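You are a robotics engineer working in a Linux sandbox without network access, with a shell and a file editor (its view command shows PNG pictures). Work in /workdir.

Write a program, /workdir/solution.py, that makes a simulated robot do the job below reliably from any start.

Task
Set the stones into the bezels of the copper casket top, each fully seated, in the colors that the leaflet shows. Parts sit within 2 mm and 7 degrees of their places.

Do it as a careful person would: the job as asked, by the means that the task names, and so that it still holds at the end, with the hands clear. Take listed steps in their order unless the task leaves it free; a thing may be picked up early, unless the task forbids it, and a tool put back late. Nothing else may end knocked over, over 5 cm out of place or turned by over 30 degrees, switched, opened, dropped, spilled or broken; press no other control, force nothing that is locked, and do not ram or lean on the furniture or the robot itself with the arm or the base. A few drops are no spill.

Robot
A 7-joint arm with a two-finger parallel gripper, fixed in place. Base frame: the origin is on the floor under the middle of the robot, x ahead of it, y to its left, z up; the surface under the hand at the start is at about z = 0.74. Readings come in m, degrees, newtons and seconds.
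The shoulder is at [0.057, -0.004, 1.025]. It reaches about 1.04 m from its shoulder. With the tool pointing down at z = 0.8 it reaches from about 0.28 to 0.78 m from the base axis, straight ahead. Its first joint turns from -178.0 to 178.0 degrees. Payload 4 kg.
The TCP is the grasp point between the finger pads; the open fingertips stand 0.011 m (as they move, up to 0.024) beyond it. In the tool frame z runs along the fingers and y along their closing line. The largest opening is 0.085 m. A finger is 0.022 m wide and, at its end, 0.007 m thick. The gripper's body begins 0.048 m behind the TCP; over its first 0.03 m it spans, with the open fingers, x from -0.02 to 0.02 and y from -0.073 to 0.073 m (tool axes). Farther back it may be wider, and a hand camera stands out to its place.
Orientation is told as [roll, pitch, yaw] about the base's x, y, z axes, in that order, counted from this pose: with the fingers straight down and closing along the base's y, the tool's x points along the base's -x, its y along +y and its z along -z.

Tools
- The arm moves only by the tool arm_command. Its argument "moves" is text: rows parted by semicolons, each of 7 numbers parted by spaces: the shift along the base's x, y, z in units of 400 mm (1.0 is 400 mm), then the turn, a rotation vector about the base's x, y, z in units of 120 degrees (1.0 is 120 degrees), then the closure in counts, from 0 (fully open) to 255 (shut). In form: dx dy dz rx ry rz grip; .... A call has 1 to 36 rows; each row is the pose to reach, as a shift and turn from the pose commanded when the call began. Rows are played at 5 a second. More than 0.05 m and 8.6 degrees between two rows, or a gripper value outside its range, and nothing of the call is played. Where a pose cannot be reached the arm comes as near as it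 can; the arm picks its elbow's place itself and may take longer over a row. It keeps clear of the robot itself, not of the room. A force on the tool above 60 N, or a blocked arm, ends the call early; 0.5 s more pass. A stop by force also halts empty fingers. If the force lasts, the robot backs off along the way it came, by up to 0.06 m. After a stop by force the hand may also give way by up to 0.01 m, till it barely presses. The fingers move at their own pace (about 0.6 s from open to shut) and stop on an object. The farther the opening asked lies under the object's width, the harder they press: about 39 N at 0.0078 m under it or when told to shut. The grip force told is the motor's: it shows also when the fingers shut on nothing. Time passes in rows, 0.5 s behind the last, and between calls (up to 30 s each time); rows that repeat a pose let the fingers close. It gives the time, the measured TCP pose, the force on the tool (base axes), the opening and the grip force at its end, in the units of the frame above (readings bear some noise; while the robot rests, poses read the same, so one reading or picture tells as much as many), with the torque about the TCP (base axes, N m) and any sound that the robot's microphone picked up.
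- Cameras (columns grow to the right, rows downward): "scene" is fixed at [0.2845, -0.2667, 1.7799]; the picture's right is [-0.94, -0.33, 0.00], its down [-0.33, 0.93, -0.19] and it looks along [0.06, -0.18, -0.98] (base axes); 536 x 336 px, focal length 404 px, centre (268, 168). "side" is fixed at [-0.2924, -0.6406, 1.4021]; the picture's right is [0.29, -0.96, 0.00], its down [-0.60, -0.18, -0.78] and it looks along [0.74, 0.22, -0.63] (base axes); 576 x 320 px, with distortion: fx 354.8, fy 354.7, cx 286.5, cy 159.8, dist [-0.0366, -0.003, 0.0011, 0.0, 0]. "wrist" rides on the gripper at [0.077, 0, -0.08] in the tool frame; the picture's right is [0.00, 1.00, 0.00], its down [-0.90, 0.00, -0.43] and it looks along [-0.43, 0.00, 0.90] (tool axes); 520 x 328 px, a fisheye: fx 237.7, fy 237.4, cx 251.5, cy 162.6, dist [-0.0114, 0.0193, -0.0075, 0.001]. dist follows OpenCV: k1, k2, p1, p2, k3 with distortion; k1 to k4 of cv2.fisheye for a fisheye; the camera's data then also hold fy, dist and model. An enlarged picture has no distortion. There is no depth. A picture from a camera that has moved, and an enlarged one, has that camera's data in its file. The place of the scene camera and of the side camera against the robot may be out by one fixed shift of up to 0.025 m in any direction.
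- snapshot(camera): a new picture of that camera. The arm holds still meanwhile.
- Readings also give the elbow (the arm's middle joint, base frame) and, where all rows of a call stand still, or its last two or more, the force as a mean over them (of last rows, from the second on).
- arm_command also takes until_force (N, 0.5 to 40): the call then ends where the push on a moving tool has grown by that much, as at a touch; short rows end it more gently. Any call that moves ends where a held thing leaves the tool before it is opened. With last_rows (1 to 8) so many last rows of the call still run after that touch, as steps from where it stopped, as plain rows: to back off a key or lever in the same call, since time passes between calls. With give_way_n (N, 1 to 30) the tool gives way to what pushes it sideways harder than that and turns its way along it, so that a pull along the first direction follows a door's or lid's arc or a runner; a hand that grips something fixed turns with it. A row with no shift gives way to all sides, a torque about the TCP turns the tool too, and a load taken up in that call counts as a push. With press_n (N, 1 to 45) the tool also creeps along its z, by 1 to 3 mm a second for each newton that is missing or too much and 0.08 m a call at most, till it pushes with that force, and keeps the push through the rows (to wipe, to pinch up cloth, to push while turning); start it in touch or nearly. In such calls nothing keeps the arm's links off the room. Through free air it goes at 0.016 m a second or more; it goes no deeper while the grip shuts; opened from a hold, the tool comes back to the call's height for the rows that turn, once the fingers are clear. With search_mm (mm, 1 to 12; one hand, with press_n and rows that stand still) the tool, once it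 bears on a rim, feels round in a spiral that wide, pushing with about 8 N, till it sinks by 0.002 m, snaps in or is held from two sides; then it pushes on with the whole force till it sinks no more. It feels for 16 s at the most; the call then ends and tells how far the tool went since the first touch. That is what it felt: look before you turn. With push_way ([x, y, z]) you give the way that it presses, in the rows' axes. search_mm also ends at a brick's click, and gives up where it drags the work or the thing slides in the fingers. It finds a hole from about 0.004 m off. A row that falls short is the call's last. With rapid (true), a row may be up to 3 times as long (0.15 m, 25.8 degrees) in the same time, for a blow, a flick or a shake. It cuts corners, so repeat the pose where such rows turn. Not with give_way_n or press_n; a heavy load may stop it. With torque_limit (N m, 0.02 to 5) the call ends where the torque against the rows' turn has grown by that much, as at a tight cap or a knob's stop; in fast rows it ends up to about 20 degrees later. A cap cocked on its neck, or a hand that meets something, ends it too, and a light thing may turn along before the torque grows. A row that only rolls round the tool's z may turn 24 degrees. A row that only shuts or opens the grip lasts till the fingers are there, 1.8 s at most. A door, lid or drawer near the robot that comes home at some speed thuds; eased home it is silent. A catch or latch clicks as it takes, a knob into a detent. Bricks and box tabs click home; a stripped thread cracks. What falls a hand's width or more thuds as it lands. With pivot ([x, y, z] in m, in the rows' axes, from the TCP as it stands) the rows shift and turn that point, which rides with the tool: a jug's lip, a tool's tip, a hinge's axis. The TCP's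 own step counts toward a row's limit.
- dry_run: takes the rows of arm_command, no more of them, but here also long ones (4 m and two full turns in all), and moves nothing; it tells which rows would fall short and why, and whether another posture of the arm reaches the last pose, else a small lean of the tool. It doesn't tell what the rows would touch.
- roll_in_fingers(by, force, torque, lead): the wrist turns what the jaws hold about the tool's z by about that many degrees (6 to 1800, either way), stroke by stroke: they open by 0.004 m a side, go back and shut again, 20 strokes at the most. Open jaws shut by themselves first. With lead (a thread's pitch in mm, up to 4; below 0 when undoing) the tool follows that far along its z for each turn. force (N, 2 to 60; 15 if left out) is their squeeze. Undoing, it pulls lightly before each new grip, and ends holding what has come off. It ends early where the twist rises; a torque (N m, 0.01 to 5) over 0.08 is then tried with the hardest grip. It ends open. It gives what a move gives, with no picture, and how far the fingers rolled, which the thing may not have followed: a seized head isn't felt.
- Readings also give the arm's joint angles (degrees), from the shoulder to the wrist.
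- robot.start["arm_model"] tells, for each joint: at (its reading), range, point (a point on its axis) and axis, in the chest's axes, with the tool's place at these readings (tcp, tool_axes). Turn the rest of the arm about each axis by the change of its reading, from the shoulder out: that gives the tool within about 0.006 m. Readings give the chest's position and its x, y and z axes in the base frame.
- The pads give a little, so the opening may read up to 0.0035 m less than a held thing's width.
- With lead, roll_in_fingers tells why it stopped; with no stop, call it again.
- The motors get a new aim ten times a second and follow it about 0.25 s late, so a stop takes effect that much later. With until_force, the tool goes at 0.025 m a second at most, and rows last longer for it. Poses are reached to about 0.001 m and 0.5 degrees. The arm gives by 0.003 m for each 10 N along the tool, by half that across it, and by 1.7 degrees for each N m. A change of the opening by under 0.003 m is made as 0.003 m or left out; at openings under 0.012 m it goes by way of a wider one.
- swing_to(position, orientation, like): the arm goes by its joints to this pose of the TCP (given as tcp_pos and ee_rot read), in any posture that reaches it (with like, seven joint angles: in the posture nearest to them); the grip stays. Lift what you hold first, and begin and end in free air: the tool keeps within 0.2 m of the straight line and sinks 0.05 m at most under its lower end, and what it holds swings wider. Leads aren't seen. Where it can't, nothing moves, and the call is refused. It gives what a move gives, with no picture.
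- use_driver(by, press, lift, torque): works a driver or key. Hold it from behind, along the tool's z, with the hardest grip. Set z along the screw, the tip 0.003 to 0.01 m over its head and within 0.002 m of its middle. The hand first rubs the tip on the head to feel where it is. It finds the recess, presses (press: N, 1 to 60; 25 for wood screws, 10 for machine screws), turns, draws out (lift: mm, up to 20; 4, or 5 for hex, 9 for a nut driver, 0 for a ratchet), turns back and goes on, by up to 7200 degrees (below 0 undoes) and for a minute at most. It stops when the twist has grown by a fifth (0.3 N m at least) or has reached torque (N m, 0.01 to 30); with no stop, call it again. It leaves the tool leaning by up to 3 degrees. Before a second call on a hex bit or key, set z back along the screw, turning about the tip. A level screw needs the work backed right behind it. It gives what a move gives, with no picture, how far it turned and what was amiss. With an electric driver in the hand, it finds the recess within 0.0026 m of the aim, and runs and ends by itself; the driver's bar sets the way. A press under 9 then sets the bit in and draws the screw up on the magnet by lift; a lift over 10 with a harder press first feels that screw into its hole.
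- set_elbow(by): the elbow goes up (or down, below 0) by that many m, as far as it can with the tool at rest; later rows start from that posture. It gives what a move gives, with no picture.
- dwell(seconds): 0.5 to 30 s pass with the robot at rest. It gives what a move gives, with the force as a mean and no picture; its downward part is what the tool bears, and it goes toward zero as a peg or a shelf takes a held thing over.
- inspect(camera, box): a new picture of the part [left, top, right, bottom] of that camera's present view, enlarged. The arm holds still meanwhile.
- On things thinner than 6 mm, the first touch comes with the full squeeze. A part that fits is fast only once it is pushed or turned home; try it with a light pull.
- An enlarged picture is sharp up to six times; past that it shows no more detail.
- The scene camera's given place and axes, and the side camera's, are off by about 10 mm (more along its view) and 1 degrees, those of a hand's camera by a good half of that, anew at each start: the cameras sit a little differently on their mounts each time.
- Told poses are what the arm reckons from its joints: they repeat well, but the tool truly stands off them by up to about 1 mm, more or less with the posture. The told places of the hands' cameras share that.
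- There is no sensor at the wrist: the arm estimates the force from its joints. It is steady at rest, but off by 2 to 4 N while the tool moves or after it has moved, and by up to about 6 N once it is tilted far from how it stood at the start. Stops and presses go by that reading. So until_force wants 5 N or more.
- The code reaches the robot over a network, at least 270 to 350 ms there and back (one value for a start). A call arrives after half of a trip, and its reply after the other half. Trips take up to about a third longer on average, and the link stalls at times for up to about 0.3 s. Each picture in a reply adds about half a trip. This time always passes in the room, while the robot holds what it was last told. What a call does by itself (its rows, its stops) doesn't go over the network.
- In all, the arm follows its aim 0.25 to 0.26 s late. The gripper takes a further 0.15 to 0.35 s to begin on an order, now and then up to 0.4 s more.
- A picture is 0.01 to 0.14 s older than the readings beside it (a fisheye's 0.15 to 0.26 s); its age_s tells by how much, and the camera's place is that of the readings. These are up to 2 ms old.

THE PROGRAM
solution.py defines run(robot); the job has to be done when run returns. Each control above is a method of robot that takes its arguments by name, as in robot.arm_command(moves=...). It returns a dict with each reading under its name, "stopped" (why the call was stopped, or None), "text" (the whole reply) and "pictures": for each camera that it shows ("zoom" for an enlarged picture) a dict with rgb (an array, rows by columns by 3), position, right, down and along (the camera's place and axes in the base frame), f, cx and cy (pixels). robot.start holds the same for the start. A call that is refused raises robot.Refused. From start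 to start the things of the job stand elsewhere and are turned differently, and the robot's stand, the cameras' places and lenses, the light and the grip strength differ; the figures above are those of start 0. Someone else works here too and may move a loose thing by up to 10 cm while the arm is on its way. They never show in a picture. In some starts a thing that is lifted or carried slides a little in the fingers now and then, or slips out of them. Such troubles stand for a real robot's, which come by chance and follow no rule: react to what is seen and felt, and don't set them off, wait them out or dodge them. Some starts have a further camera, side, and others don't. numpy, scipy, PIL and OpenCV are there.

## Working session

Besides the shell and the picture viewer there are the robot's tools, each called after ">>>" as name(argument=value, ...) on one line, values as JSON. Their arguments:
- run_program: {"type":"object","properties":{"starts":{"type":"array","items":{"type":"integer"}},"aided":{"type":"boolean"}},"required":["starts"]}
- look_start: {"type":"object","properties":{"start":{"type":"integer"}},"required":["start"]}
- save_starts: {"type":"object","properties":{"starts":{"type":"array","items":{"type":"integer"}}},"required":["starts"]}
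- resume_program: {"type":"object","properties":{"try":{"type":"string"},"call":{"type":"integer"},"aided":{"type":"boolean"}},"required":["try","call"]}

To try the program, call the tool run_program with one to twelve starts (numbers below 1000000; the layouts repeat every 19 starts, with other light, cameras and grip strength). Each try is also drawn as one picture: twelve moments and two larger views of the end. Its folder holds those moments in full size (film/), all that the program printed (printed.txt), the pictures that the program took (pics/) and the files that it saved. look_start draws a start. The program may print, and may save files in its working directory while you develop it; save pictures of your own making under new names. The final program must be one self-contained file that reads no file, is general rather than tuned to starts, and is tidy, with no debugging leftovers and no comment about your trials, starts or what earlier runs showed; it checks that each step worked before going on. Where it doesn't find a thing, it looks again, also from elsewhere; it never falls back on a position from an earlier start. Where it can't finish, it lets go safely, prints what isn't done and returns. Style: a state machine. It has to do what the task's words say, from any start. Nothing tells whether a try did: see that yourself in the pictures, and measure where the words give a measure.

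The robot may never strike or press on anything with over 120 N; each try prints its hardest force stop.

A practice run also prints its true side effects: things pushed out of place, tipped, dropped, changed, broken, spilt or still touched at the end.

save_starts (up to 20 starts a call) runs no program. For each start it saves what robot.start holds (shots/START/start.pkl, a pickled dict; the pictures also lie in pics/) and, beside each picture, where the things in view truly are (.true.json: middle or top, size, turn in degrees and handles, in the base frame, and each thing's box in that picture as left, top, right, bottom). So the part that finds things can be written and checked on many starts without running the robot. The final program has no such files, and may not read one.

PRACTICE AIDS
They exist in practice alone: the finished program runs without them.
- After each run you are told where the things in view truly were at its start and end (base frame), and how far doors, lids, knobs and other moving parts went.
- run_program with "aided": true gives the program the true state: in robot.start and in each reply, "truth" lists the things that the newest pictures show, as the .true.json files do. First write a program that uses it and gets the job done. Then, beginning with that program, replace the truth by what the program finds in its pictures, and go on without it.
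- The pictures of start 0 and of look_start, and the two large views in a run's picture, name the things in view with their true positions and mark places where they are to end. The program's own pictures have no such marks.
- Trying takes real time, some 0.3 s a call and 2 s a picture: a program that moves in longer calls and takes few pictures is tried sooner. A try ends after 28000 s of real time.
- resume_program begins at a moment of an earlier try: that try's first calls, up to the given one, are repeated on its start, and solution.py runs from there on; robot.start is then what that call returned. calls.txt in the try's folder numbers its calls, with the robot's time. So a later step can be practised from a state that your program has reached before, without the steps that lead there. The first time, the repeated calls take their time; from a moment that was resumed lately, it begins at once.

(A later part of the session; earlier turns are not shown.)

```bash
cd /workdir; cat src/p3_arm.py src/p4_scene.py
```

```text
# ---------------------------------------------------------------- the hand

FULL_OPENING = 0.085
PAD_HALF = 0.011
PLAY = 0.008    # how much wider than a stone the fingers open around it
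HAND_DOWN = np.diag([1.0, -1.0, -1.0])


def tip_reach(opening):
    """How far the fingertips stand beyond the TCP at an opening."""
    return 0.0242 - 0.057 + np.sqrt(0.057 ** 2 - (opening / 2 - 0.006) ** 2)


def tool_axes(camera_heading, pitch=0.0):
    """The tool's axes with the hand camera toward a heading; a pitch over 0 leans the camera down."""
    return yaw(camera_heading) @ turn(np.multiply.outer(pitch, [0.0, 1.0, 0.0])) @ HAND_DOWN


def lean_and_heading(R):
    """Splits the tool's axes into a lean from the plumb line (a rotation vector) and a heading."""
    lean = swing(-UP, R[..., 2])
    return lean, heading((turn(-lean) @ R)[..., 0])


def finger_boxes(shut, opened):
    """What the fingers fill between two openings: x, y and z ranges and a point spacing, in mm."""
    inner, outer, tip = shut / 2 / MM, opened / 2 / MM, tip_reach(shut) / MM
    left = [((-11, 11), (inner, outer + 7), (tip - 38, tip), 4),
            ((-9, 9), (outer + 7, outer + 14), (tip - 38, tip - 6), 5),
            ((-20, 20), (inner - 6, outer + 28), (tip - 75, tip - 35), 12)]
    return left + [(x, (-y[1], -y[0]), z, spacing) for x, y, z, spacing in left]


BODY_BOXES = [((-22, 22), (-73, 73), (-100, -42), 15),     # linkage
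              ((-40, 40), (-45, 45), (-150, -80), 16),     # palm
              ((-47, 47), (-50, 50), (-360, -150), 22),    # wrist
              ((-72, -40), (-22, 22), (-175, -118), 16),   # cable box
              ((40, 90), (-50, 50), (-195, -135), 18)]     # camera mount
CAMERA_BOX = ((-21, 21), (-21, 21), (-36, 6), 11)


def box_points(x, y, z, spacing):
    axes = [np.linspace(*span, int(np.ceil((span[1] - span[0]) / spacing)) + 1) for span in (x, y, z)]
    grid = np.array(list(product(*axes)))
    return grid[((grid == grid[0]) | (grid == grid[-1])).any(1)] * MM


@lru_cache(maxsize=None)
def hand_points(shut, opened):
    return np.vstack([box_points(*box) for box in finger_boxes(shut, opened) + BODY_BOXES])


# ---------------------------------------------------------------- the arm

class Blocked(Exception):
    """A move through free air was cut short."""


class Slipped(Exception):
    """The stone has left the fingers."""


class Arm:
    """The robot's controls, spoken to in absolute poses."""
    ROW_STEP, ROW_TURN, MOST_ROWS = 0.04, 7.0, 36

    def __init__(self, robot):
        self.robot, self.reading = robot, robot.start
        self.opening, self.holding, self.mount = FULL_OPENING, False, ORIGIN
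        self.lens = robot.start["pictures"]["wrist"]
        self.told_camera = self.pose.inverse() @ View(self.lens).told
        model = robot.start["arm_model"]
        joints = np.array(model["point"])
        self.shoulder = np.array(robot.start["chest position"]) + [*joints[0, :2], joints[1, 2]]
        self.upper_arm, self.forearm, self.hand = np.linalg.norm(
            np.diff([joints[1], joints[3], joints[5], model["tcp"]], axis=0), axis=1)

    @property
    def pose(self):
        axes = Rotation.from_euler("xyz", self.reading["ee_rot"], degrees=True).as_matrix()
        return Pose(axes @ np.diag([-1.0, 1.0, -1.0]), np.array(self.reading["tcp_pos"], float))

    @property
    def camera(self):
        """The hand camera in the tool's frame."""
        return self.told_camera @ self.mount

    @property
    def width(self):
        return self.reading["grip_width"]

    def bulk(self, shut, opened):
        """Points on the hand and the wrist, in the tool's frame."""
        return np.vstack([hand_points(round(shut, 3), round(opened, 3)), self.camera.place(box_points(*CAMERA_BOX))])

    def solids(self):
        """The fingers, where they are now."""
        return [self.pose.place(box_points(x, y, z, 25)) for x, y, z, _ in finger_boxes(self.width, self.width)]

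    # --- what can be reached

    def azimuth(self, point):
        return heading(point - self.shoulder)

    def radius(self, point):
        return np.linalg.norm((point - self.shoulder)[..., :2], axis=-1)

    def around(self, azimuth, radius, z):
        return (self.shoulder * [1, 1, 0] + np.asarray(radius)[..., None] * level(azimuth)
                + np.multiply.outer(z, UP))

    def spin(self, pose):
        """The hand camera's heading, counted from straight away from the shoulder."""
        return wrap(lean_and_heading(pose.R)[1] - self.azimuth(pose.p))

    def joints_of(self, pose):
        """The elbow and the wrist for a pose of the tool, with the elbow up."""
        wrist = pose.p - self.hand * pose.R[..., 2]
        span = np.linalg.norm(wrist - self.shoulder, axis=-1, keepdims=True)
        along = (wrist - self.shoulder) / span
        foot = np.minimum((span ** 2 + self.upper_arm ** 2 - self.forearm ** 2) / (2 * span), self.upper_arm)
        rise = unit(UP - along * along[..., 2:]) * np.sqrt(self.upper_arm ** 2 - foot ** 2)
        return self.shoulder + along * foot + rise, wrist

    def strain(self, pose):
        """0 for an easy pose; rises toward the joints' ends and is infinite beyond them."""
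        elbow, wrist = self.joints_of(pose)
        span = np.linalg.norm(wrist - self.shoulder, axis=-1)
        spare = self.upper_arm + self.forearm - span
        fore, fingers = unit(wrist - elbow), pose.R[..., 2]
        bend, hinge = angle_between(fore, fingers), unit(np.cross(fore, fingers))
        roll = np.abs(angle_about(unit(np.cross(UP, wrist - self.shoulder)), hinge, fore))
        twist = np.abs(angle_about(hinge, -pose.R[..., 1], fingers))
        twist = np.maximum(np.where(roll > 135, 180 - twist, twist), np.abs(self.spin(pose)))
        strain = (np.maximum(0.05 - spare, 0) * 20 + np.maximum(0.34 - span, 0) * 15
                  + np.maximum(twist - 110, 0) / 70 + np.maximum(bend - 95, 0) / 30
                  + np.maximum(45 - np.abs(roll - 125), 0) / 60
                  + np.maximum(25 - bend, 0) / 25 * np.sin(np.radians(roll)))
        beyond = (spare < 0.014) | (span < 0.27) | (self.radius(wrist) < 0.2) | (bend > 111) | (twist > 163)
        return np.where(beyond, np.inf, strain)

    def arc(self, start, goal):
        """Poses from start to goal, swinging round the shoulder and keeping the last joint in range."""
        ends = Pose.stack([start, goal])
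        azimuth, radius, spin = self.azimuth(ends.p), self.radius(ends.p), self.spin(ends)
        if abs(spin[0]) > 150 and np.linalg.norm(turn_vector(start.R @ self.pose.R.T)) < 3:
            last_joint = self.reading["joint angles"][6]
            spin[0] = last_joint + wrap(spin[0] - last_joint)
        lean = (yaw(-azimuth) @ lean_and_heading(ends.R)[0][..., None])[..., 0]
        first, last = np.c_[azimuth, radius, ends.p[:, 2], spin, lean]

        def poses(count):
            rows = np.linspace(first, last, count + 1)
            return Pose(yaw(rows[:, 0]) @ turn(rows[:, 4:]) @ tool_axes(rows[:, 3]), self.around(*rows[:, :3].T))

        fine = poses(20)
        steps = np.linalg.norm(np.diff(fine.p, axis=0), axis=1) / self.ROW_STEP
        turns = np.linalg.norm(turn_vector(fine.R[1:] @ np.swapaxes(fine.R[:-1], 1, 2)), axis=1) / self.ROW_TURN
        return list(poses(int(20 * max(steps.max(), turns.max())) + 1))[1:]

    def line(self, start, goal, step):
        """Poses along a short straight line."""
        by = turn_vector(goal.R @ start.R.T)
        count = int(max(np.linalg.norm(goal.p - start.p) / step, np.linalg.norm(by) / self.ROW_TURN)) + 1
        return [Pose(turn(by * k) @ start.R, start.p + (goal.p - start.p) * k) for k in np.arange(1, count + 1) / count]

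    def _rows(self, poses):
        here, turned, rows = self.pose, np.zeros(3), []
        counts = round(255 * (1 - np.clip(self.opening / FULL_OPENING, 0, 1)))
        for pose in poses:
            short = turn_vector(pose.R @ here.R.T)
            turned = min(short, short - 360 * unit(short), key=lambda v: np.linalg.norm(v - turned))
            rows.append(" ".join(f"{v:.6f}" for v in np.r_[(pose.p - here.p) / 0.4, turned / 120]) + f" {counts}")
        return ";".join(rows)

    def can_follow(self, poses):
        """Asks the robot whether it could go through these poses from where it is."""
        every = -(-len(poses) // self.MOST_ROWS)
        try:
            return "would fall short" not in self.robot.dry_run(moves=self._rows(poses[::-every][::-1]))
        except self.robot.Refused:
            return False

    # --- moving

    def _command(self, poses, **options):
        self.reading = self.robot.arm_command(moves=self._rows(poses), **options)
        if self.holding and ("left the tool" in (self.reading["stopped"] or "") or self.width < 0.01):
            self.holding = False
            raise Slipped

    def play(self, poses, opening=None, **options):
        """Goes through these poses; False if the move was cut short."""
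        self.opening = self.opening if opening is None else opening
        for first in range(0, len(poses), self.MOST_ROWS):
            part = poses[first:first + self.MOST_ROWS]
            self._command(part, **options)
            if self.reading["stopped"] or np.linalg.norm(self.pose.p - part[-1].p) > 0.006:
                return False
        return True

    def move(self, goal, step=0.012):
        if not self.play(self.line(self.pose, goal, step)):
            raise Blocked

    def feel(self, goal, step, force=7.0):
        """Moves toward a pose until something is touched; True if something was."""
        return not self.play(self.line(self.pose, goal, step), until_force=force)

    def grip(self, opening):
        self.opening, self.holding = opening, False
        self._command([self.pose] * 2)

    def lift_elbow(self):
        """Brings the elbow back up if it has wandered to one side."""
        if np.linalg.norm(self.joints_of(self.pose)[0] - self.reading["elbow"]) > 0.07:
            try:
                self.reading = self.robot.set_elbow(by=0.2)
            except self.robot.Refused:
                pass

    # --- looking

    def picture(self, target, half):
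        """An enlarged picture from the hand camera: about `half` to each side of a point."""
        ray = (self.pose @ self.camera).local(target)
        lens_centre = [self.lens["cx"], self.lens["cy"]]
        middle = unit(ray[:2]) * np.radians(angle_between(ray, UP)) * self.lens["f"] + lens_centre
        extent = np.arctan2(half, np.linalg.norm(ray)) * self.lens["f"]
        size = np.array(self.lens["rgb"].shape[1::-1])
        box = np.r_[np.clip(middle - extent, 0, size - 40), np.clip(middle + extent, 40, size)]
        reply = self.robot.inspect(camera="wrist", box=[int(round(v)) for v in box])
        view = View(reply["pictures"]["zoom"], self.mount)
        view.hand = view.cover(self.solids(), 2)
        return view

    def viewpoint(self, target, R, distance, dip=0.0):
        """The tool's pose that shows a point at a distance, dip degrees under the picture's middle."""
        ray = np.roll(level(90.0 - np.asarray(dip, float)), 1, axis=-1) * distance
        return Pose(R, target - (R @ (ray @ self.camera.R.T + self.camera.p)[..., None])[..., 0])


# ---------------------------------------------------------------- the work place

class Relief:
    """A height map around a point."""
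    CELL, CELLS = 1.25 * MM, 1000

    def __init__(self, middle, heights):
        self.middle = middle
        self.corner = middle[:2] - self.CELL * (self.CELLS - 1) / 2
        self.heights = np.broadcast_to(np.float32(heights), (self.CELLS, self.CELLS)).copy()

    def points(self, z):
        x, y = np.meshgrid(*(self.corner[:, None] + self.CELL * np.arange(self.CELLS)))
        return np.dstack([x, y, np.full_like(x, z)])

    def add(self, outline, z):
        """Stands a prism of height z on a convex outline."""
        cells = (outline[:, :2] - self.corner) / self.CELL
        left, top = np.clip(cells.min(0), 0, self.CELLS - 1).astype(int)
        right, bottom = np.clip(cells.max(0) + 2, 1, self.CELLS).astype(int)
        part = self.heights[top:bottom, left:right]
        polygon = cv2.convexHull(np.int32((cells - [left, top]) * 16))
        np.maximum(part, z, out=part, where=cv2.fillConvexPoly(np.zeros(part.shape, np.uint8), polygon, 1, shift=4) > 0)

    def grown(self, by):
        """The same with everything wider, or (below 0) narrower."""
        return Relief(self.middle, (cv2.dilate if by > 0 else cv2.erode)(self.heights, disc(abs(by) / self.CELL)))

    def under(self, points):
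        cells = np.clip((points[..., :2] - self.corner) / self.CELL + 0.5, 0, self.CELLS - 1).astype(np.intp)
        return self.heights[cells[..., 1], cells[..., 0]]

    def gap(self, points):
        """How far a set of points (or each of a stack of sets) stays above everything."""
        return (points[..., 2] - self.under(points)).min(-1)


@dataclass(eq=False)
class Thing:
    """A loose stone. One that the leaflet has no use for has no colour."""
    colour: str
    centre: np.ndarray
    outline: np.ndarray
    doubt: float


class Scene:
    """What is known of the table and of all that is on it."""
    LOOSE_HEIGHT = 24 * MM

    def __init__(self):
        self.casket, self.leaflet, self.bezels = None, None, casket_bezels()
        self.boards, self.things = [], []
        self.spots, self.spot_room = np.zeros((0, 3)), np.zeros(0)

    @property
    def table(self):
        return self.casket.p[2] - RIM_HEIGHT

    def seat(self, bezel):
        return self.casket @ bezel.seat

    def on_casket(self, point):
        return (np.abs(self.casket.local(point)[:2]) < CASKET_OUTLINE[0, :2]).all()

    def casket_solid(self):
        return prism(self.casket.place(CASKET_OUTLINE * 1.04), self.table, self.casket.p[2])

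    def set_stones(self, colour=None):
        return [self.seat(b).place(b.shape.vertices) for b in self.bezels if b.filled and colour in (None, b.colour)]

    def behind_leaflet(self, distance):
        """The leaflet's foot line, a little lengthened and moved back by a distance."""
        along = unit(self.leaflet[1] - self.leaflet[0])
        return self.leaflet + np.outer([-0.012, 0.012], along) + distance * np.cross(UP, along)

    def leaflet_solid(self):
        top = self.behind_leaflet(LEAFLET_HEIGHT * np.tan(np.radians(LEAFLET_LEAN))) + UP * LEAFLET_HEIGHT
        corners = np.vstack([self.behind_leaflet(0.0), self.behind_leaflet(0.16), top])
        return np.linspace(corners[:, None], corners[None], 8).reshape(-1, 3)

    def ground(self):
        """What a stone can lie on."""
        relief = Relief(self.casket.p, self.table)
        for board in self.boards:
            relief.add(board, self.table + BOARD_HEIGHT)
        for outline in (CASKET_OUTLINE, CLASP_OUTLINE):
            relief.add(self.casket.place(outline), self.casket.p[2] - BEZEL_DEPTH)
        return relief

    def obstacles(self, but=None):
        relief = self.ground()
        for thing in self.things:
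            if thing is not but:
                relief.add(thing.outline, thing.centre[2] - STONE_HEIGHT / 2 + self.LOOSE_HEIGHT)
        for bezel in self.bezels:
            relief.add(self.casket.place(bezel.rim[0]), self.casket.p[2])
        for stone in self.set_stones():
            relief.add(stone, stone[:, 2].max())
        if self.leaflet is not None:
            for height in np.linspace(0.02, LEAFLET_HEIGHT + 0.02, 16):
                front = (height - 0.035) * np.tan(np.radians(LEAFLET_LEAN))
                relief.add(np.vstack([self.behind_leaflet(front), self.behind_leaflet(0.17)]), self.table + height)
        return relief

    def unseen(self, view):
        """The pixels in which the table is hidden by the hand or the leaflet."""
        return view.hand | view.cover([] if self.leaflet is None else [self.leaflet_solid()], 2)

    def map_table(self, views):
        """Finds the boards and the bare spots of the table, each place from the view most nearly above it."""
        grid = Relief(self.casket.p, 0.0)
        points = grid.points(self.table + BOARD_HEIGHT)
        slant, kinds = np.full(points.shape[:2], np.inf), np.zeros(points.shape[:2] + (2,), np.float32)
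        for view in views:
            pixels = view.project(points)
            away = np.linalg.norm((points - view.pose.p)[..., :2], axis=-1)
            better = (away < slant) & view.inside(pixels, 1) & (sample(np.float32(self.unseen(view)), pixels) == 0)
            board = np.where(view.cover([self.casket_solid()]), -1, view.score(BOARD)).astype(np.float32)
            slant[better], kinds[better] = away[better], sample(np.dstack([view.score(TABLE), board]), pixels)[better]
        self.boards = []
        for contour in regions(opened(kinds[..., 1] > 0, 4 * MM / grid.CELL), 0.5 * (BOARD_SIDE / grid.CELL) ** 2):
            middle, sides, angle = cv2.minAreaRect(contour)
            sides = np.array(sides) * grid.CELL
            if sides.max() < 1.4 * BOARD_SIDE:
                sides[np.abs(sides - BOARD_SIDE) < 0.012] = BOARD_SIDE
                pose = flat_pose(*(grid.corner + np.array(middle) * grid.CELL), 0.0, angle)
                self.boards.append(pose.place(rectangle(*sides / 2)))
        bare = ~(opened(kinds[..., 0] <= 0, 3 * MM / grid.CELL) > 0)
        room = cv2.distanceTransform(np.uint8(bare), cv2.DIST_L2, 3)[::28, ::28] * grid.CELL
        self.spots, self.spot_room = points[::28, ::28][room > 0.05], room[room > 0.05]

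    def _blobs(self, view, hidden):
        """(colour, contour) of everything in a picture that may be a stone."""
        pixel = view.pixel_size(view.hit(view.centre, self.table))
        masks = {colour: (view.score(rows) > 0) & ~view.cover(self.set_stones(colour), 1 + 1.5 * MM / pixel)
                 for colour, rows in COLOURS.items()}
        masks["yellow"] &= ~view.cover([prism(self.casket.place(CLASP_OUTLINE), self.table, self.casket.p[2])])
        # Black and white stones are less warm than the boards, and less green than the table.
        u, v = view.chroma
        tops = [outline + UP * (self.table + BOARD_HEIGHT) for outline in self.boards]
        board = view.cover(tops) & (view.score(BOARD) > 0) & ~hidden
        warmth = np.median(v[board]) if board.sum() > 2000 else -0.13
        masks[""] = ((v > warmth + 0.033) & (np.abs(u - 0.05) < 0.09) & ~view.cover([self.casket_solid()])
                     & ~widened(np.any(list(masks.values()), axis=0), 1.5 * MM / pixel))
        return [(colour, contour) for colour, mask in masks.items()
                for contour in regions(opened(mask & ~hidden, (1.0 if colour else 2.5) * MM / pixel), 20)]

    def observe(self, view, held=()):
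        """Brings the list of loose things up to date with a picture."""
        hidden = self.unseen(view) | view.cover(held, 12)
        edge = widened(hidden | ~np.pad(np.ones(view.size[::-1] - 2, bool), 1), 2)
        ground, blobs = self.ground(), self._blobs(view, hidden)

        def gone(thing):
            solid = prism(thing.outline, *(thing.centre[2] + np.array([-9, 12]) * MM))
            if not view.inside(view.project(solid)).all() or (view.cover([solid]) & edge).any():
                return False
            pixel, near = tuple(view.project(thing.centre)), -5 * MM / view.pixel_size(thing.centre)
            return not any(colour == thing.colour and cv2.pointPolygonTest(contour, pixel, True) > near
                           for colour, contour in blobs)

        self.things = [thing for thing in self.things if not gone(thing)]
        for colour, contour in blobs:
            if not edge[contour[:, 1], contour[:, 0]].any():
                self._note(view, ground, colour, hull_of(contour))

    def _note(self, view, ground, colour, hull):
        z = self.table + BOARD_HEIGHT + STONE_HEIGHT / 2
        for _ in range(2):
            z = float(ground.under(view.hit(centroid(hull), z))) + STONE_HEIGHT / 2
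        centre, outline = view.hit(centroid(hull), z), view.hit(hull, z)
        slant, area = angle_between(view.pose.p - centre, UP), area_of(outline[:, :2] / MM)
        if slant > 55 or not (120 if colour else 90) < area < 2200 or np.linalg.norm(centre - self.casket.p) > 0.62:
            return
        pixel = view.pixel_size(centre)
        outline = outline + unit(outline - centre) * (0.7 * pixel + (0 if colour else 2.5 * MM))
        seen = Thing(colour, centre, outline, 6 * MM * np.tan(np.radians(slant)) + 1.5 * pixel)
        known = [thing for thing in self.things if thing.colour == colour and cv2.pointPolygonTest(
            np.float32(outline[:, :2] / MM), tuple(thing.centre[:2] / MM), True) > -4]
        if not known:
            self.things.append(seen)
        elif len(known) == 1:
            moved = np.linalg.norm(known[0].centre - centre) > 2 * MM + seen.doubt
            if moved or seen.doubt < known[0].doubt:
                vars(known[0]).update(vars(seen))

    def track(self, view, held=()):
        """The casket's pose as this picture shows it, which is also noted; None if it isn't where it was."""
        hidden = view.hand | view.cover([*self.set_stones(), *held], 1.5 * MM / view.pixel_size(self.casket.p))
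        pose = track_casket(view, self.bezels, self.casket, hidden)
        if pose is not None:
            self.casket = pose.raised(self.casket.p[2] - pose.p[2])
        return pose

    def seat_error(self, view, bezel):
        """How far the outline of a bezel's stone lies from that of a seated one."""
        stone = self.seat(bezel).place(bezel.shape.vertices)
        seen = silhouette(view, bezel.colour, stone.mean(0), 0.008)
        if seen is None:
            return np.inf
        # The rim hides the stone's foot.
        above_rim = stone[(seen.normals @ stone.T).argmax(1), 2] > self.casket.p[2]
        return np.percentile(np.abs(seen.excess(stone))[above_rim], 80)

    def resting_fit(self, thing, shape, silhouettes):
        """The pose of a stone that best agrees with its silhouettes and with lying on something.
        Also gives the lead of that pose over the best one with another side up."""
        low, high = self.ground().grown(-2.5 * MM), self.obstacles(but=thing).grown(2.5 * MM)
        fitter, fits = StoneFitter(shape, silhouettes), []
        for fit in fitter.search():
            points = fit.pose.place(shape.skin)
            sunk, afloat = low.gap(points), high.gap(points)
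            drop = min(sunk, 0) + max(afloat, 0)
            if sunk - afloat < 0.5 * MM:
                fit = self._laid_down(fitter, fit.pose.raised(-drop))
            fits.append(Fit(fit.pose, fit.cost + min(abs(drop) / (3 * MM), 3) ** 2))
        best = min(fits, key=lambda fit: fit.cost)
        rivals = [fit.cost for fit in fits if angle_between(fit.pose.R[:, 2], best.pose.R[:, 2]) > 25]
        return best, min(rivals, default=np.inf) - best.cost

    @staticmethod
    def _laid_down(fitter, pose):
        """Refits a stone that lies on level ground, at the height of that ground."""
        points, up = pose.place(fitter.shape.vertices), pose.R[:, 2]
        if angle_between(up, UP) > 12:
            return fitter.adjust(pose, (50, 50, 0.3), (20, 20, 50))
        flat = Pose(turn(swing(up, UP)) @ pose.R, np.r_[pose.point(fitter.shape.middle)[:2], points[:, 2].min()])
        return fitter.adjust(flat, (50, 50, 0.05), (0.05, 0.05, 50))
```

```bash
cd /workdir; cat src/p5_plan.py src/dev.py
```

```text
# ---------------------------------------------------------------- planning

APPROACH = 0.035    # how far the hand stands off before it closes in on a stone
HOVER = 0.025       # how far over its seat a stone is held for a last look


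@dataclass(eq=False)
class Grasps:
    """Ways to hold a stone (or one of them), with the tool's poses in the stone's frame."""
    tool: Pose
    width: np.ndarray
    firm: np.ndarray      # the stone won't turn as the fingers shut
    square: np.ndarray    # held across its width and from above, as it goes into a bezel
    family: np.ndarray    # the same for grasps that differ only by a small shift
    cost: np.ndarray

    def __getitem__(self, index):
        return Grasps(*(values[index] for values in vars(self).values()))


@dataclass(eq=False)
class Plan:
    """A grasp, and where it takes the stone: into a bezel or, without one, onto the table."""
    grasp: Grasps
    goal: Pose
    bezel: Bezel
    cost: float


def pinches(shape, axis, down):
    """All grasps that close along an axis. Both directions are in the stone's frame."""
    reach = shape.skin @ axis
    contacts = [shape.skin[reach > reach.max() - 0.2 * MM], shape.skin[reach < reach.min() + 0.2 * MM]]
    ends = np.array([c.mean(0) for c in contacts])
    width, skew = np.ptp(reach), angle_between(ends[0] - ends[1], axis)
    upright = abs(axis[2]) < 0.05
    straight = -UP if upright else down
    pitch, side, depth, shift = np.array(list(product(
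        np.arange(-180, 180, 7.5), (1, -1), np.array([-1, 0.5, 2, 4, 6, 8]) * MM,
        np.array([-8, -5, -2.5, 0, 2.5, 5, 8]) * MM))).T
    z = turn(np.outer(pitch, axis)) @ unit(straight - axis * (straight @ axis))
    y = np.outer(side, axis)
    x = np.cross(y, z)
    # How much of each line of contact lies well within the pad.
    margins = [np.minimum(PAD_HALF - np.abs(x @ (c - ends.mean(0)).T - shift[:, None]),
                          depth[:, None] - z @ (c - ends.mean(0)).T) for c in contacts]
    hold = np.min([np.clip(margin / (2.5 * MM), 0, 1).mean(1) for margin in margins], axis=0)
    lean = angle_between(z, down)
    extra_width = (width - 2 * shape.half[1]) / 0.02
    camera_low, askew = x @ down, abs(axis @ down)
    cost = (2 * (1 - hold) + lean / 90 + skew / 20 + abs(extra_width) + np.abs(shift) / 0.02
            + 6 * np.maximum(camera_low - 0.45, 0) + 3 * askew)
    tool = Pose(np.stack([x, y, z], axis=-1), ends.mean(0) + z * (depth - tip_reach(width))[:, None] + x * shift[:, None])
    square = (upright and extra_width < 0.01 and skew < 5) & (np.abs(pitch) < 16)
    grasps = Grasps(tool, np.full(len(z), width), np.full(len(z), skew < 13), square, pitch * side + 1000 * side, cost)
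    return grasps[(lean < 63) & (hold > 0.25) & (askew < 0.62)]


def drop_height(shape, tool, width, down):
    """How far the stone hangs over level ground that the fingers touch. down is in the stone's frame."""
    along = (down[..., None, :] @ tool.R)[..., 0, :]
    fingers = (tool.p * down).sum(-1) + tip_reach(width) * along[..., 2] + PAD_HALF * np.abs(along[..., 0])
    return fingers - shape.support(down)


def landing_cost(shape, down, down_before, firm):
    """What it costs to let a stone go with this side down: above all the regrasps still to come."""
    off_base = angle_between(down, -UP)
    off_level = np.degrees(np.abs(np.arcsin(np.clip(down[..., 2], -1, 1))))
    off_flank = np.degrees(np.arccos(np.clip((down @ shape.flanks.T).max(-1), -1, 1)))
    turned = angle_between(down, down_before)
    cost = np.min([np.where(off_base < 26, 10 + off_base / 10, np.inf),
                   np.where((off_level < 12) & (off_flank < 25), 20 + off_level / 5, np.inf),
                   np.where(turned < 9, 30.0, np.inf)], axis=0)
    return np.where(firm | (turned < 20), cost, np.inf)


class Planner:
    """Plans in the scene as it is now, leaving out the stone that is to be moved."""
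    PITCHES = np.arange(-60.0, 43.0, 3.75)

    def __init__(self, arm, scene, stone=None):
        self.arm, self.scene = arm, scene
        self.relief = scene.obstacles(but=stone)

    @cached_property
    def roomy(self):
        return self.relief.grown(0.01)

    @cached_property
    def margins(self):
        """The relief with ever smaller margins, and the cost of not keeping each."""
        return [(self.roomy, 0.4), (self.relief.grown(5 * MM), 1.0),
                (self.relief.grown(2.5 * MM), 2.5), (self.relief.grown(1 * MM), np.inf)]

    def crowding(self, poses, points):
        """For each pose of these points: 0 with room to spare, infinite if they would touch something."""
        cost = np.zeros(len(poses.p))
        for first in range(0, len(cost), 400):
            placed = poses[first:first + 400].place(points)
            open_cases = np.arange(len(placed))
            for relief, price in self.margins:
                open_cases = open_cases[relief.gap(placed[open_cases]) < 0.9 * MM]
                cost[first + open_cases] = price
        return cost

    def effort(self, poses, width):
        """Strain and crowding of the hand around a stone of that width."""
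        cost = 2 * self.arm.strain(poses)
        points = self.arm.bulk(width, width + PLAY)
        tips = points[points[:, 2] > points[:, 2].max() - 0.1 * MM]
        hopeful = np.isfinite(cost) & (self.relief.gap(poses.place(tips[::3])) > 0.9 * MM)
        cost[~hopeful] = np.inf
        cost[hopeful] += self.crowding(poses[hopeful], points)
        return cost

    def fits(self, pose, width):
        return np.isfinite(self.effort(Pose.stack([pose]), width)[0])

    # --- routes

    def route(self, start, goal, cargo=()):
        """Poses that take the hand up, over everything, and down to the goal; or None."""
        points = np.vstack([self.arm.bulk(0.018, max(self.arm.opening, 0.05)), *cargo])
        tallest = self.scene.table + RIM_HEIGHT - BEZEL_DEPTH + STONE_HEIGHT

        def drawn_in(pose, by):
            radius = self.arm.radius(pose.p)
            return Pose(pose.R, self.arm.around(self.arm.azimuth(pose.p), min(radius, max(radius - by, 0.55)), pose.p[2]))

        for pull in (0.0, 0.08, 0.16, 0.3):
            stops = [start, drawn_in(start, pull), drawn_in(goal, pull), goal] if pull else [start, goal]
            path = Pose.stack([start] + [q for a, b in zip(stops, stops[1:]) for q in self.arm.arc(a, b)])
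            placed = path.place(points)
            lack = 0.007 - np.minimum(self.roomy.gap(placed), placed[..., 2].min(-1) - tallest)
            cruise = (path.p[:, 2] + lack)[lack > 0].max(initial=-np.inf)
            path = path.raised(np.maximum(cruise - path.p[:, 2], 0))
            if lack.max() < 0.09 and np.isfinite(self.arm.strain(path[1:])).all():
                rise = self.arm.line(start, path[0], 0.02) + [path[0]] if cruise > start.p[2] + 2 * MM else []
                sink = [path[-1]] + self.arm.line(path[-1], goal, 0.02) if cruise > goal.p[2] else []
                return rise + list(path[1:]) + sink
        return None

    def viewpoints(self, target, used=(), distance=0.18):
        """Poses from which the hand camera sees a stone clearly, best first: steeply from above,
        or else from a direction well apart from those used."""
        offset, pitch, dip = np.array(list(product(
            np.arange(-150.0, 151.0, 30.0), (-45.0, -35.0, -22.0, -10.0, 0.0, 12.0), (-24.0, -14.0, -4.0, 5.0)))).T
        poses = self.arm.viewpoint(target, tool_axes(self.arm.azimuth(target) + offset, pitch), distance, dip)
        eyes = poses.point(self.arm.camera.p)
        slant = angle_between(eyes - target, UP)
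        cost = 2 * self.arm.strain(poses) + np.abs(offset - self.arm.spin(self.arm.pose)) / 150 + np.abs(pitch) / 60
        if len(used):
            apart = np.min([angle_between(eyes - target, eye - target) for eye in used], axis=0)
            cost += np.maximum(38 - apart, 0) / 8 + np.abs(slant - 38) / 12
        else:
            cost += np.maximum(slant - 6, 0) / 8
        foot = target + 8 * MM * level(np.arange(0.0, 360.0, 45.0)) - 6 * MM * UP
        sight_lines = foot[:, None] + (eyes[:, None, None] - foot[:, None]) * np.geomspace(0.02, 1, 24)[:, None]
        cost += 8 * (self.relief.gap(sight_lines) < 0).mean(1)
        cost[self.roomy.gap(poses.place(self.arm.bulk(0.05, FULL_OPENING))) < 0.012] = np.inf
        return [poses[k] for k in np.argsort(cost)[:12] if np.isfinite(cost[k])]

    # --- taking a stone to its bezel, or to where it is easier to take

    def grasps(self, shape, pose):
        """All grasps that the hand can make on a stone where it lies."""
        down = -pose.R[2]
        first = unit(np.cross(UP, down)) if abs(down[2]) < 0.995 else np.array([0.0, 1.0, 0.0])
        axes = list(turn(np.outer(np.arange(0.0, 180.0, 15.0), down)) @ first)
        axes += [axis for axis in np.eye(3)[:2] if np.abs(np.array(axes) @ axis).max() < 0.9999]
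        found = []
        for number, axis in enumerate(axes):
            grasps = pinches(shape, axis, down)
            if len(grasps.cost):
                grasps.cost += self.effort(pose @ grasps.tool, grasps.width[0])
                grasps.family += 10000 * number
                found.append(grasps[np.isfinite(grasps.cost)])
        return [grasps for grasps in found if len(grasps.cost)]

    def settings(self, shape, grasps, bezels):
        """Plans that take the stone straight into one of these bezels."""
        plans = []
        for group in grasps:
            group = group[group.square]
            group = group[drop_height(shape, group.tool, group.width, -UP) < -BEZEL_DEPTH - 0.9 * MM]
            group = group[np.argsort(group.cost)[:6 if shape is ROUND else 24]]
            for bezel, angle in product(bezels if len(group.cost) else [], shape.turns[::2 if shape is ROUND else 1]):
                seat = self.scene.seat(bezel) @ flat_pose(0, 0, 0, angle)
                if self.relief.gap(seat.place(shape.vertices * [1, 1, 0])) < -BEZEL_DEPTH - 5 * MM:
                    continue
                hands = seat @ group.tool
                cost = group.cost + self.effort(hands, group.width[0]) + np.abs(self.arm.spin(hands)) / 400
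                if np.isfinite(cost.min()):
                    plans.append(Plan(group[cost.argmin()], seat, bezel, cost.min()))
        return sorted(plans, key=lambda plan: plan.cost)

    def put_downs(self, shape, pose, grasps):
        """Plans that put the stone on a bare spot, turned as far toward upright as can be; best first."""
        downs = np.swapaxes(tool_axes(0.0, self.PITCHES), 1, 2) @ -UP
        options = []
        for group in grasps:
            down = np.swapaxes(group.tool.R @ downs.T, 1, 2)
            drop = np.maximum(drop_height(shape, group.tool[:, None], group.width[:, None], down), 0)
            cost = (group.cost[:, None] + landing_cost(shape, down, -pose.R[2], group.firm[:, None])
                    + np.where(drop < 0.011, drop / 0.004, np.inf)
                    + np.abs(self.PITCHES) / 90 + np.maximum(self.PITCHES - 30, 0) / 10)
            for family in np.unique(group.family):
                own = np.where(group.family[:, None] == family, cost, np.inf)
                k, pitch = np.unravel_index(own.argmin(), own.shape)
                if np.isfinite(own[k, pitch]):
                    options.append((own[k, pitch], group[k], self.PITCHES[pitch]))
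        options.sort(key=lambda option: option[0])
        for first in range(0, min(len(options), 60), 6):
            plans = [self._placed(shape, pose.p, *option) for option in options[first:first + 6]]
            yield from sorted((plan for plan in plans if np.isfinite(plan.cost)), key=lambda plan: plan.cost)

    def _placed(self, shape, source, cost, grasp, pitch):
        """The best spot and heading for letting a stone go at a pitch of the tool."""
        spots, room = self.scene.spots, self.scene.spot_room
        for thing in self.scene.things:
            room = np.minimum(room, np.linalg.norm((spots - thing.centre)[:, :2], axis=1) - 0.015)
        usable = (room > 0.04) & (self.arm.radius(spots) > 0.33) & (self.arm.radius(spots) < 0.66)
        if not usable.any():
            return Plan(grasp, None, None, np.inf)
        headings = np.arange(0.0, 360.0, 15.0)
        spots, room = (np.repeat(values[usable], len(headings), axis=0) for values in (spots, room))
        R = tool_axes(np.tile(headings, usable.sum()), pitch) @ grasp.tool.R.T
        down = -R[0, 2]
        height = shape.support(down) + max(drop_height(shape, grasp.tool, grasp.width, down), 0) + 1.1 * MM
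        stones = Pose(R, (spots - R @ shape.middle) * [1, 1, 0] + UP * (self.scene.table + height))
        hands, next_hands = stones @ grasp.tool, self._next_hands(shape, stones)
        merit = np.max if shape is TEARDROP and down[2] < -0.8 else np.min
        costs = np.maximum(0.09 - room, 0) * 25 + np.linalg.norm(spots - source, axis=1) * 1.5
        rough = costs + 2 * self.arm.strain(hands) + 2 * merit([self.arm.strain(q) for q in next_hands], axis=0)
        best = np.argsort(rough)[:60]
        costs = (costs[best] + self.effort(hands[best], grasp.width)
                 + np.minimum(merit([self.effort(q[best], grasp.width) for q in next_hands], axis=0), 12))
        return Plan(grasp, stones[best[costs.argmin()]], None, cost + costs.min())

    def _next_hands(self, shape, stones):
        """Where the hand would go to take these stones up again, once they have come to rest."""
        up = stones.R[..., 2]
        if up[0, 2] > 0.8:
            ways = [tool_axes(heading(stones.R[..., 0]) + angle) for angle in (0, 180)]
        elif up[0, 2] > -0.9:
            ways = [tool_axes(heading(-up), -52.0)]
        else:
            ways = [tool_axes(heading(stones.R[..., 0]) + angle, -52.0) for angle in (90, -90)]
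        middle = stones.point(shape.middle) * [1, 1, 0] + UP * (self.scene.table + 0.013)
        return [Pose(R, middle).backed(tip_reach(0.02) - 2 * MM) for R in ways]

    def plans(self, shape, pose, bezels):
        """Everything that could be done with a stone, best first."""
        grasps = self.grasps(shape, pose)
        settings = self.settings(shape, grasps, bezels)
        yield from [plan for plan in settings if plan.cost < 9][:5]
        yield from self.put_downs(shape, pose, grasps)

    def whole_way(self, shape, pose, plan):
        """The poses of a plan, from where the hand is to where it lets go; or None."""
        grasp, release = pose @ plan.grasp.tool, plan.goal @ plan.grasp.tool
        cargo = [plan.grasp.tool.local(shape.vertices[::7])]
        there = self.route(self.arm.pose, grasp.backed(APPROACH))
        onward = self.route(grasp, release.raised(HOVER), cargo)
        if there is None or onward is None or not self.fits(grasp.backed(APPROACH), plan.grasp.width):
            return None
        return there + [grasp] * 2 + onward + [release] * 2



import pickle as _pickle, time as _time, traceback as _tb
class Recorder:
    def __init__(self, robot):
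        self._r, self.start, self.Refused, self.log = robot, robot.start, robot.Refused, [('start', {}, robot.start)]
        self.t, self.truth = 0, robot.start.get('truth', [])
    def __getattr__(self, name):
        f = getattr(self._r, name)
        def call(**kw):
            try: r = f(**kw)
            except self.Refused as e:
                self.log.append((name, kw, str(e))); _say('   REFUSED', name, e); raise
            self.t = r.get('t', self.t); self.truth = r.get('truth', self.truth)
            if name == 'dry_run' and 'would fall short' in r: _say('   dry:', r['text'][:230])
            if name == 'arm_command' and ((r['stopped'] and 'as much as was asked' not in r['stopped']) or 'out of reach' in r['text']): _say('   STOP', r['stopped'], [v for k, v in r.items() if 'reach' in k])
            self.log.append((name, kw, r)); return r
        return call
    def save(self):
        _pickle.dump(self.log, open('rec.pkl', 'wb'))
_LOG = []
def _say(*a): _LOG.append(' '.join(str(x) for x in a))
def _lean(Q): return angle_between(Q.R[:, 2], -UP) * (-1 if Q.R[2, 0] > 0 else 1)
def _truth(job, X):
    T = [t for t in job.arm.robot.truth if 'cabochon' in t['name'] and 'board' not in t['name']]
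    if not T: return ''
    t = min(T, key=lambda t: np.linalg.norm(t['centre'] - X)); return 'T[%s d%s yaw %.0f tilt %d]' % (t['name'][:3], ((X - t['centre']) * 1000).round(1), t['yaw'], t['tilt'])
def _wrap(name):
    f = getattr(Job, name)
    def g(self, *a):
        n0 = len(self.arm.robot.log); held0 = self.held
        try: nxt = f(self, *a)
        except Exception as e:
            _say('%d %.0f %s EXC %r' % (n0, self.arm.robot.t, name, e)); raise
        a, sc = self.arm, self.scene; x = ''
        if name in ('calibrate', 'feel_table') and sc.casket is not None: x = 'mount %s %s casket %s %.1f table %.1f' % (a.mount.p * 1000, turn_vector(a.mount.R), sc.casket.p * 1000, heading(sc.casket.R[:, 0]), sc.table * 1000)
        if name == 'read_leaflet': x = '%s %s' % (''.join(b.colour[:1] for b in sc.bezels), (sc.leaflet * 1000).round().tolist())
        if name == 'survey': x = '%s boards %d spots %d' % (''.join(sorted(t.colour[:1] or '-' for t in sc.things)), len(sc.boards), len(sc.spots))
        if name == 'choose' and nxt == self.look: x = '%s %s r%.2f setbacks %d' % (self.stone.colour, (self.stone.centre * 1000).round(), a.radius(self.stone.centre), self.setbacks_at(self.stone))
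        if name in ('look', 'approach') and nxt in (self.plan, self.grasp):
            P = self.stone_pose; X = P.point(self.shape.middle); x = 'tilt %.0f yaw %.1f %s %s' % (angle_between(P.R[:, 2], UP), heading(P.R[:, 0]), (X * 1000).round(1), _truth(self, X))
        if name == 'plan' and nxt == self.approach:
            p = self.intent; G = self.stone_pose @ p.grasp.tool; H = p.goal @ p.grasp.tool
            x = 'c%.1f w%.0f firm %d pick %.0f/%.0f -> %s %.0f/%.0f tilt %.0f drop %.1f' % (p.cost, p.grasp.width * 1000, p.grasp.firm, _lean(G), a.spin(G), 'bezel%d' % sc.bezels.index(p.bezel) if p.bezel else 'PUT', _lean(H), a.spin(H), angle_between(p.goal.R[:, 2], UP), (p.goal.place(self.shape.vertices)[:, 2].min() - sc.table) * 1000)
        if name == 'grasp': x = 'w %.1f f %.0f' % (a.width * 1000, a.reading['grasp_force'])
        if name == 'aim': x = 'dheld %s %s casket %s %.1f' % (((self.held.p - held0.p) * 1000).round(1), turn_vector(self.held.R @ held0.R.T).round(1), (sc.casket.p[:2] * 1000).round(1), heading(sc.casket.R[:, 0]))
        if name == 'insert': x = 'err %s F %s' % (((a.pose.p - self.seat_goal().p) * 1000).round(1), a.reading['ft_force'])
        if name == 'release': x = 'filled %s %s' % (self.intent.bezel.filled, _truth(self, sc.seat(self.intent.bezel).point(self.shape.middle)))
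        notes = ' '.join(_NOTES); _NOTES.clear()
        if x or notes or name not in ('carry', 'choose'): _say('%d %.0f %s>%s %s %s' % (n0, a.robot.t, name, getattr(nxt, '__name__', nxt), x, notes))
        return nxt
    g.__name__ = name; setattr(Job, name, g)
for _n in 'find_casket read_leaflet calibrate survey feel_table refind_casket choose look plan approach grasp put_down carry aim insert release after_slip after_block inspect'.split(): _wrap(_n)
_NOTES = []
def _note(cls, name, fmt):
    f = getattr(cls, name)
    def g(*a, **k):
        r = f(*a, **k); s = fmt(r, a)
        if s: _NOTES.append(s)
        return r
    setattr(cls, name, g)
_note(Scene, 'resting_fit', lambda r, a: 'fit(%.2f,%.2f)' % (r[0].cost, r[1]))
_note(Scene, 'seat_error', lambda r, a: 'se%.2f' % (r * 1000))
_note(Scene, 'track', lambda r, a: 'NOTRACK' if r is None else '')
_note(StoneFitter, 'adjust', lambda r, a: 'adj%.2f' % r.cost if len(a[0].normals) == 60 else '')

_run = run
def run(robot):
    np.set_printoptions(suppress=True, linewidth=200, precision=2)
    rec = Recorder(robot); t0 = _time.process_time()
    try: _run(rec)
    except Exception: _say(_tb.format_exc()); print('CRASH'); raise
    finally:
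        _say('cpu %.0f' % (_time.process_time() - t0)); rec.save(); open('log.txt', 'w').write('\n'.join(_LOG) + '\n')
```

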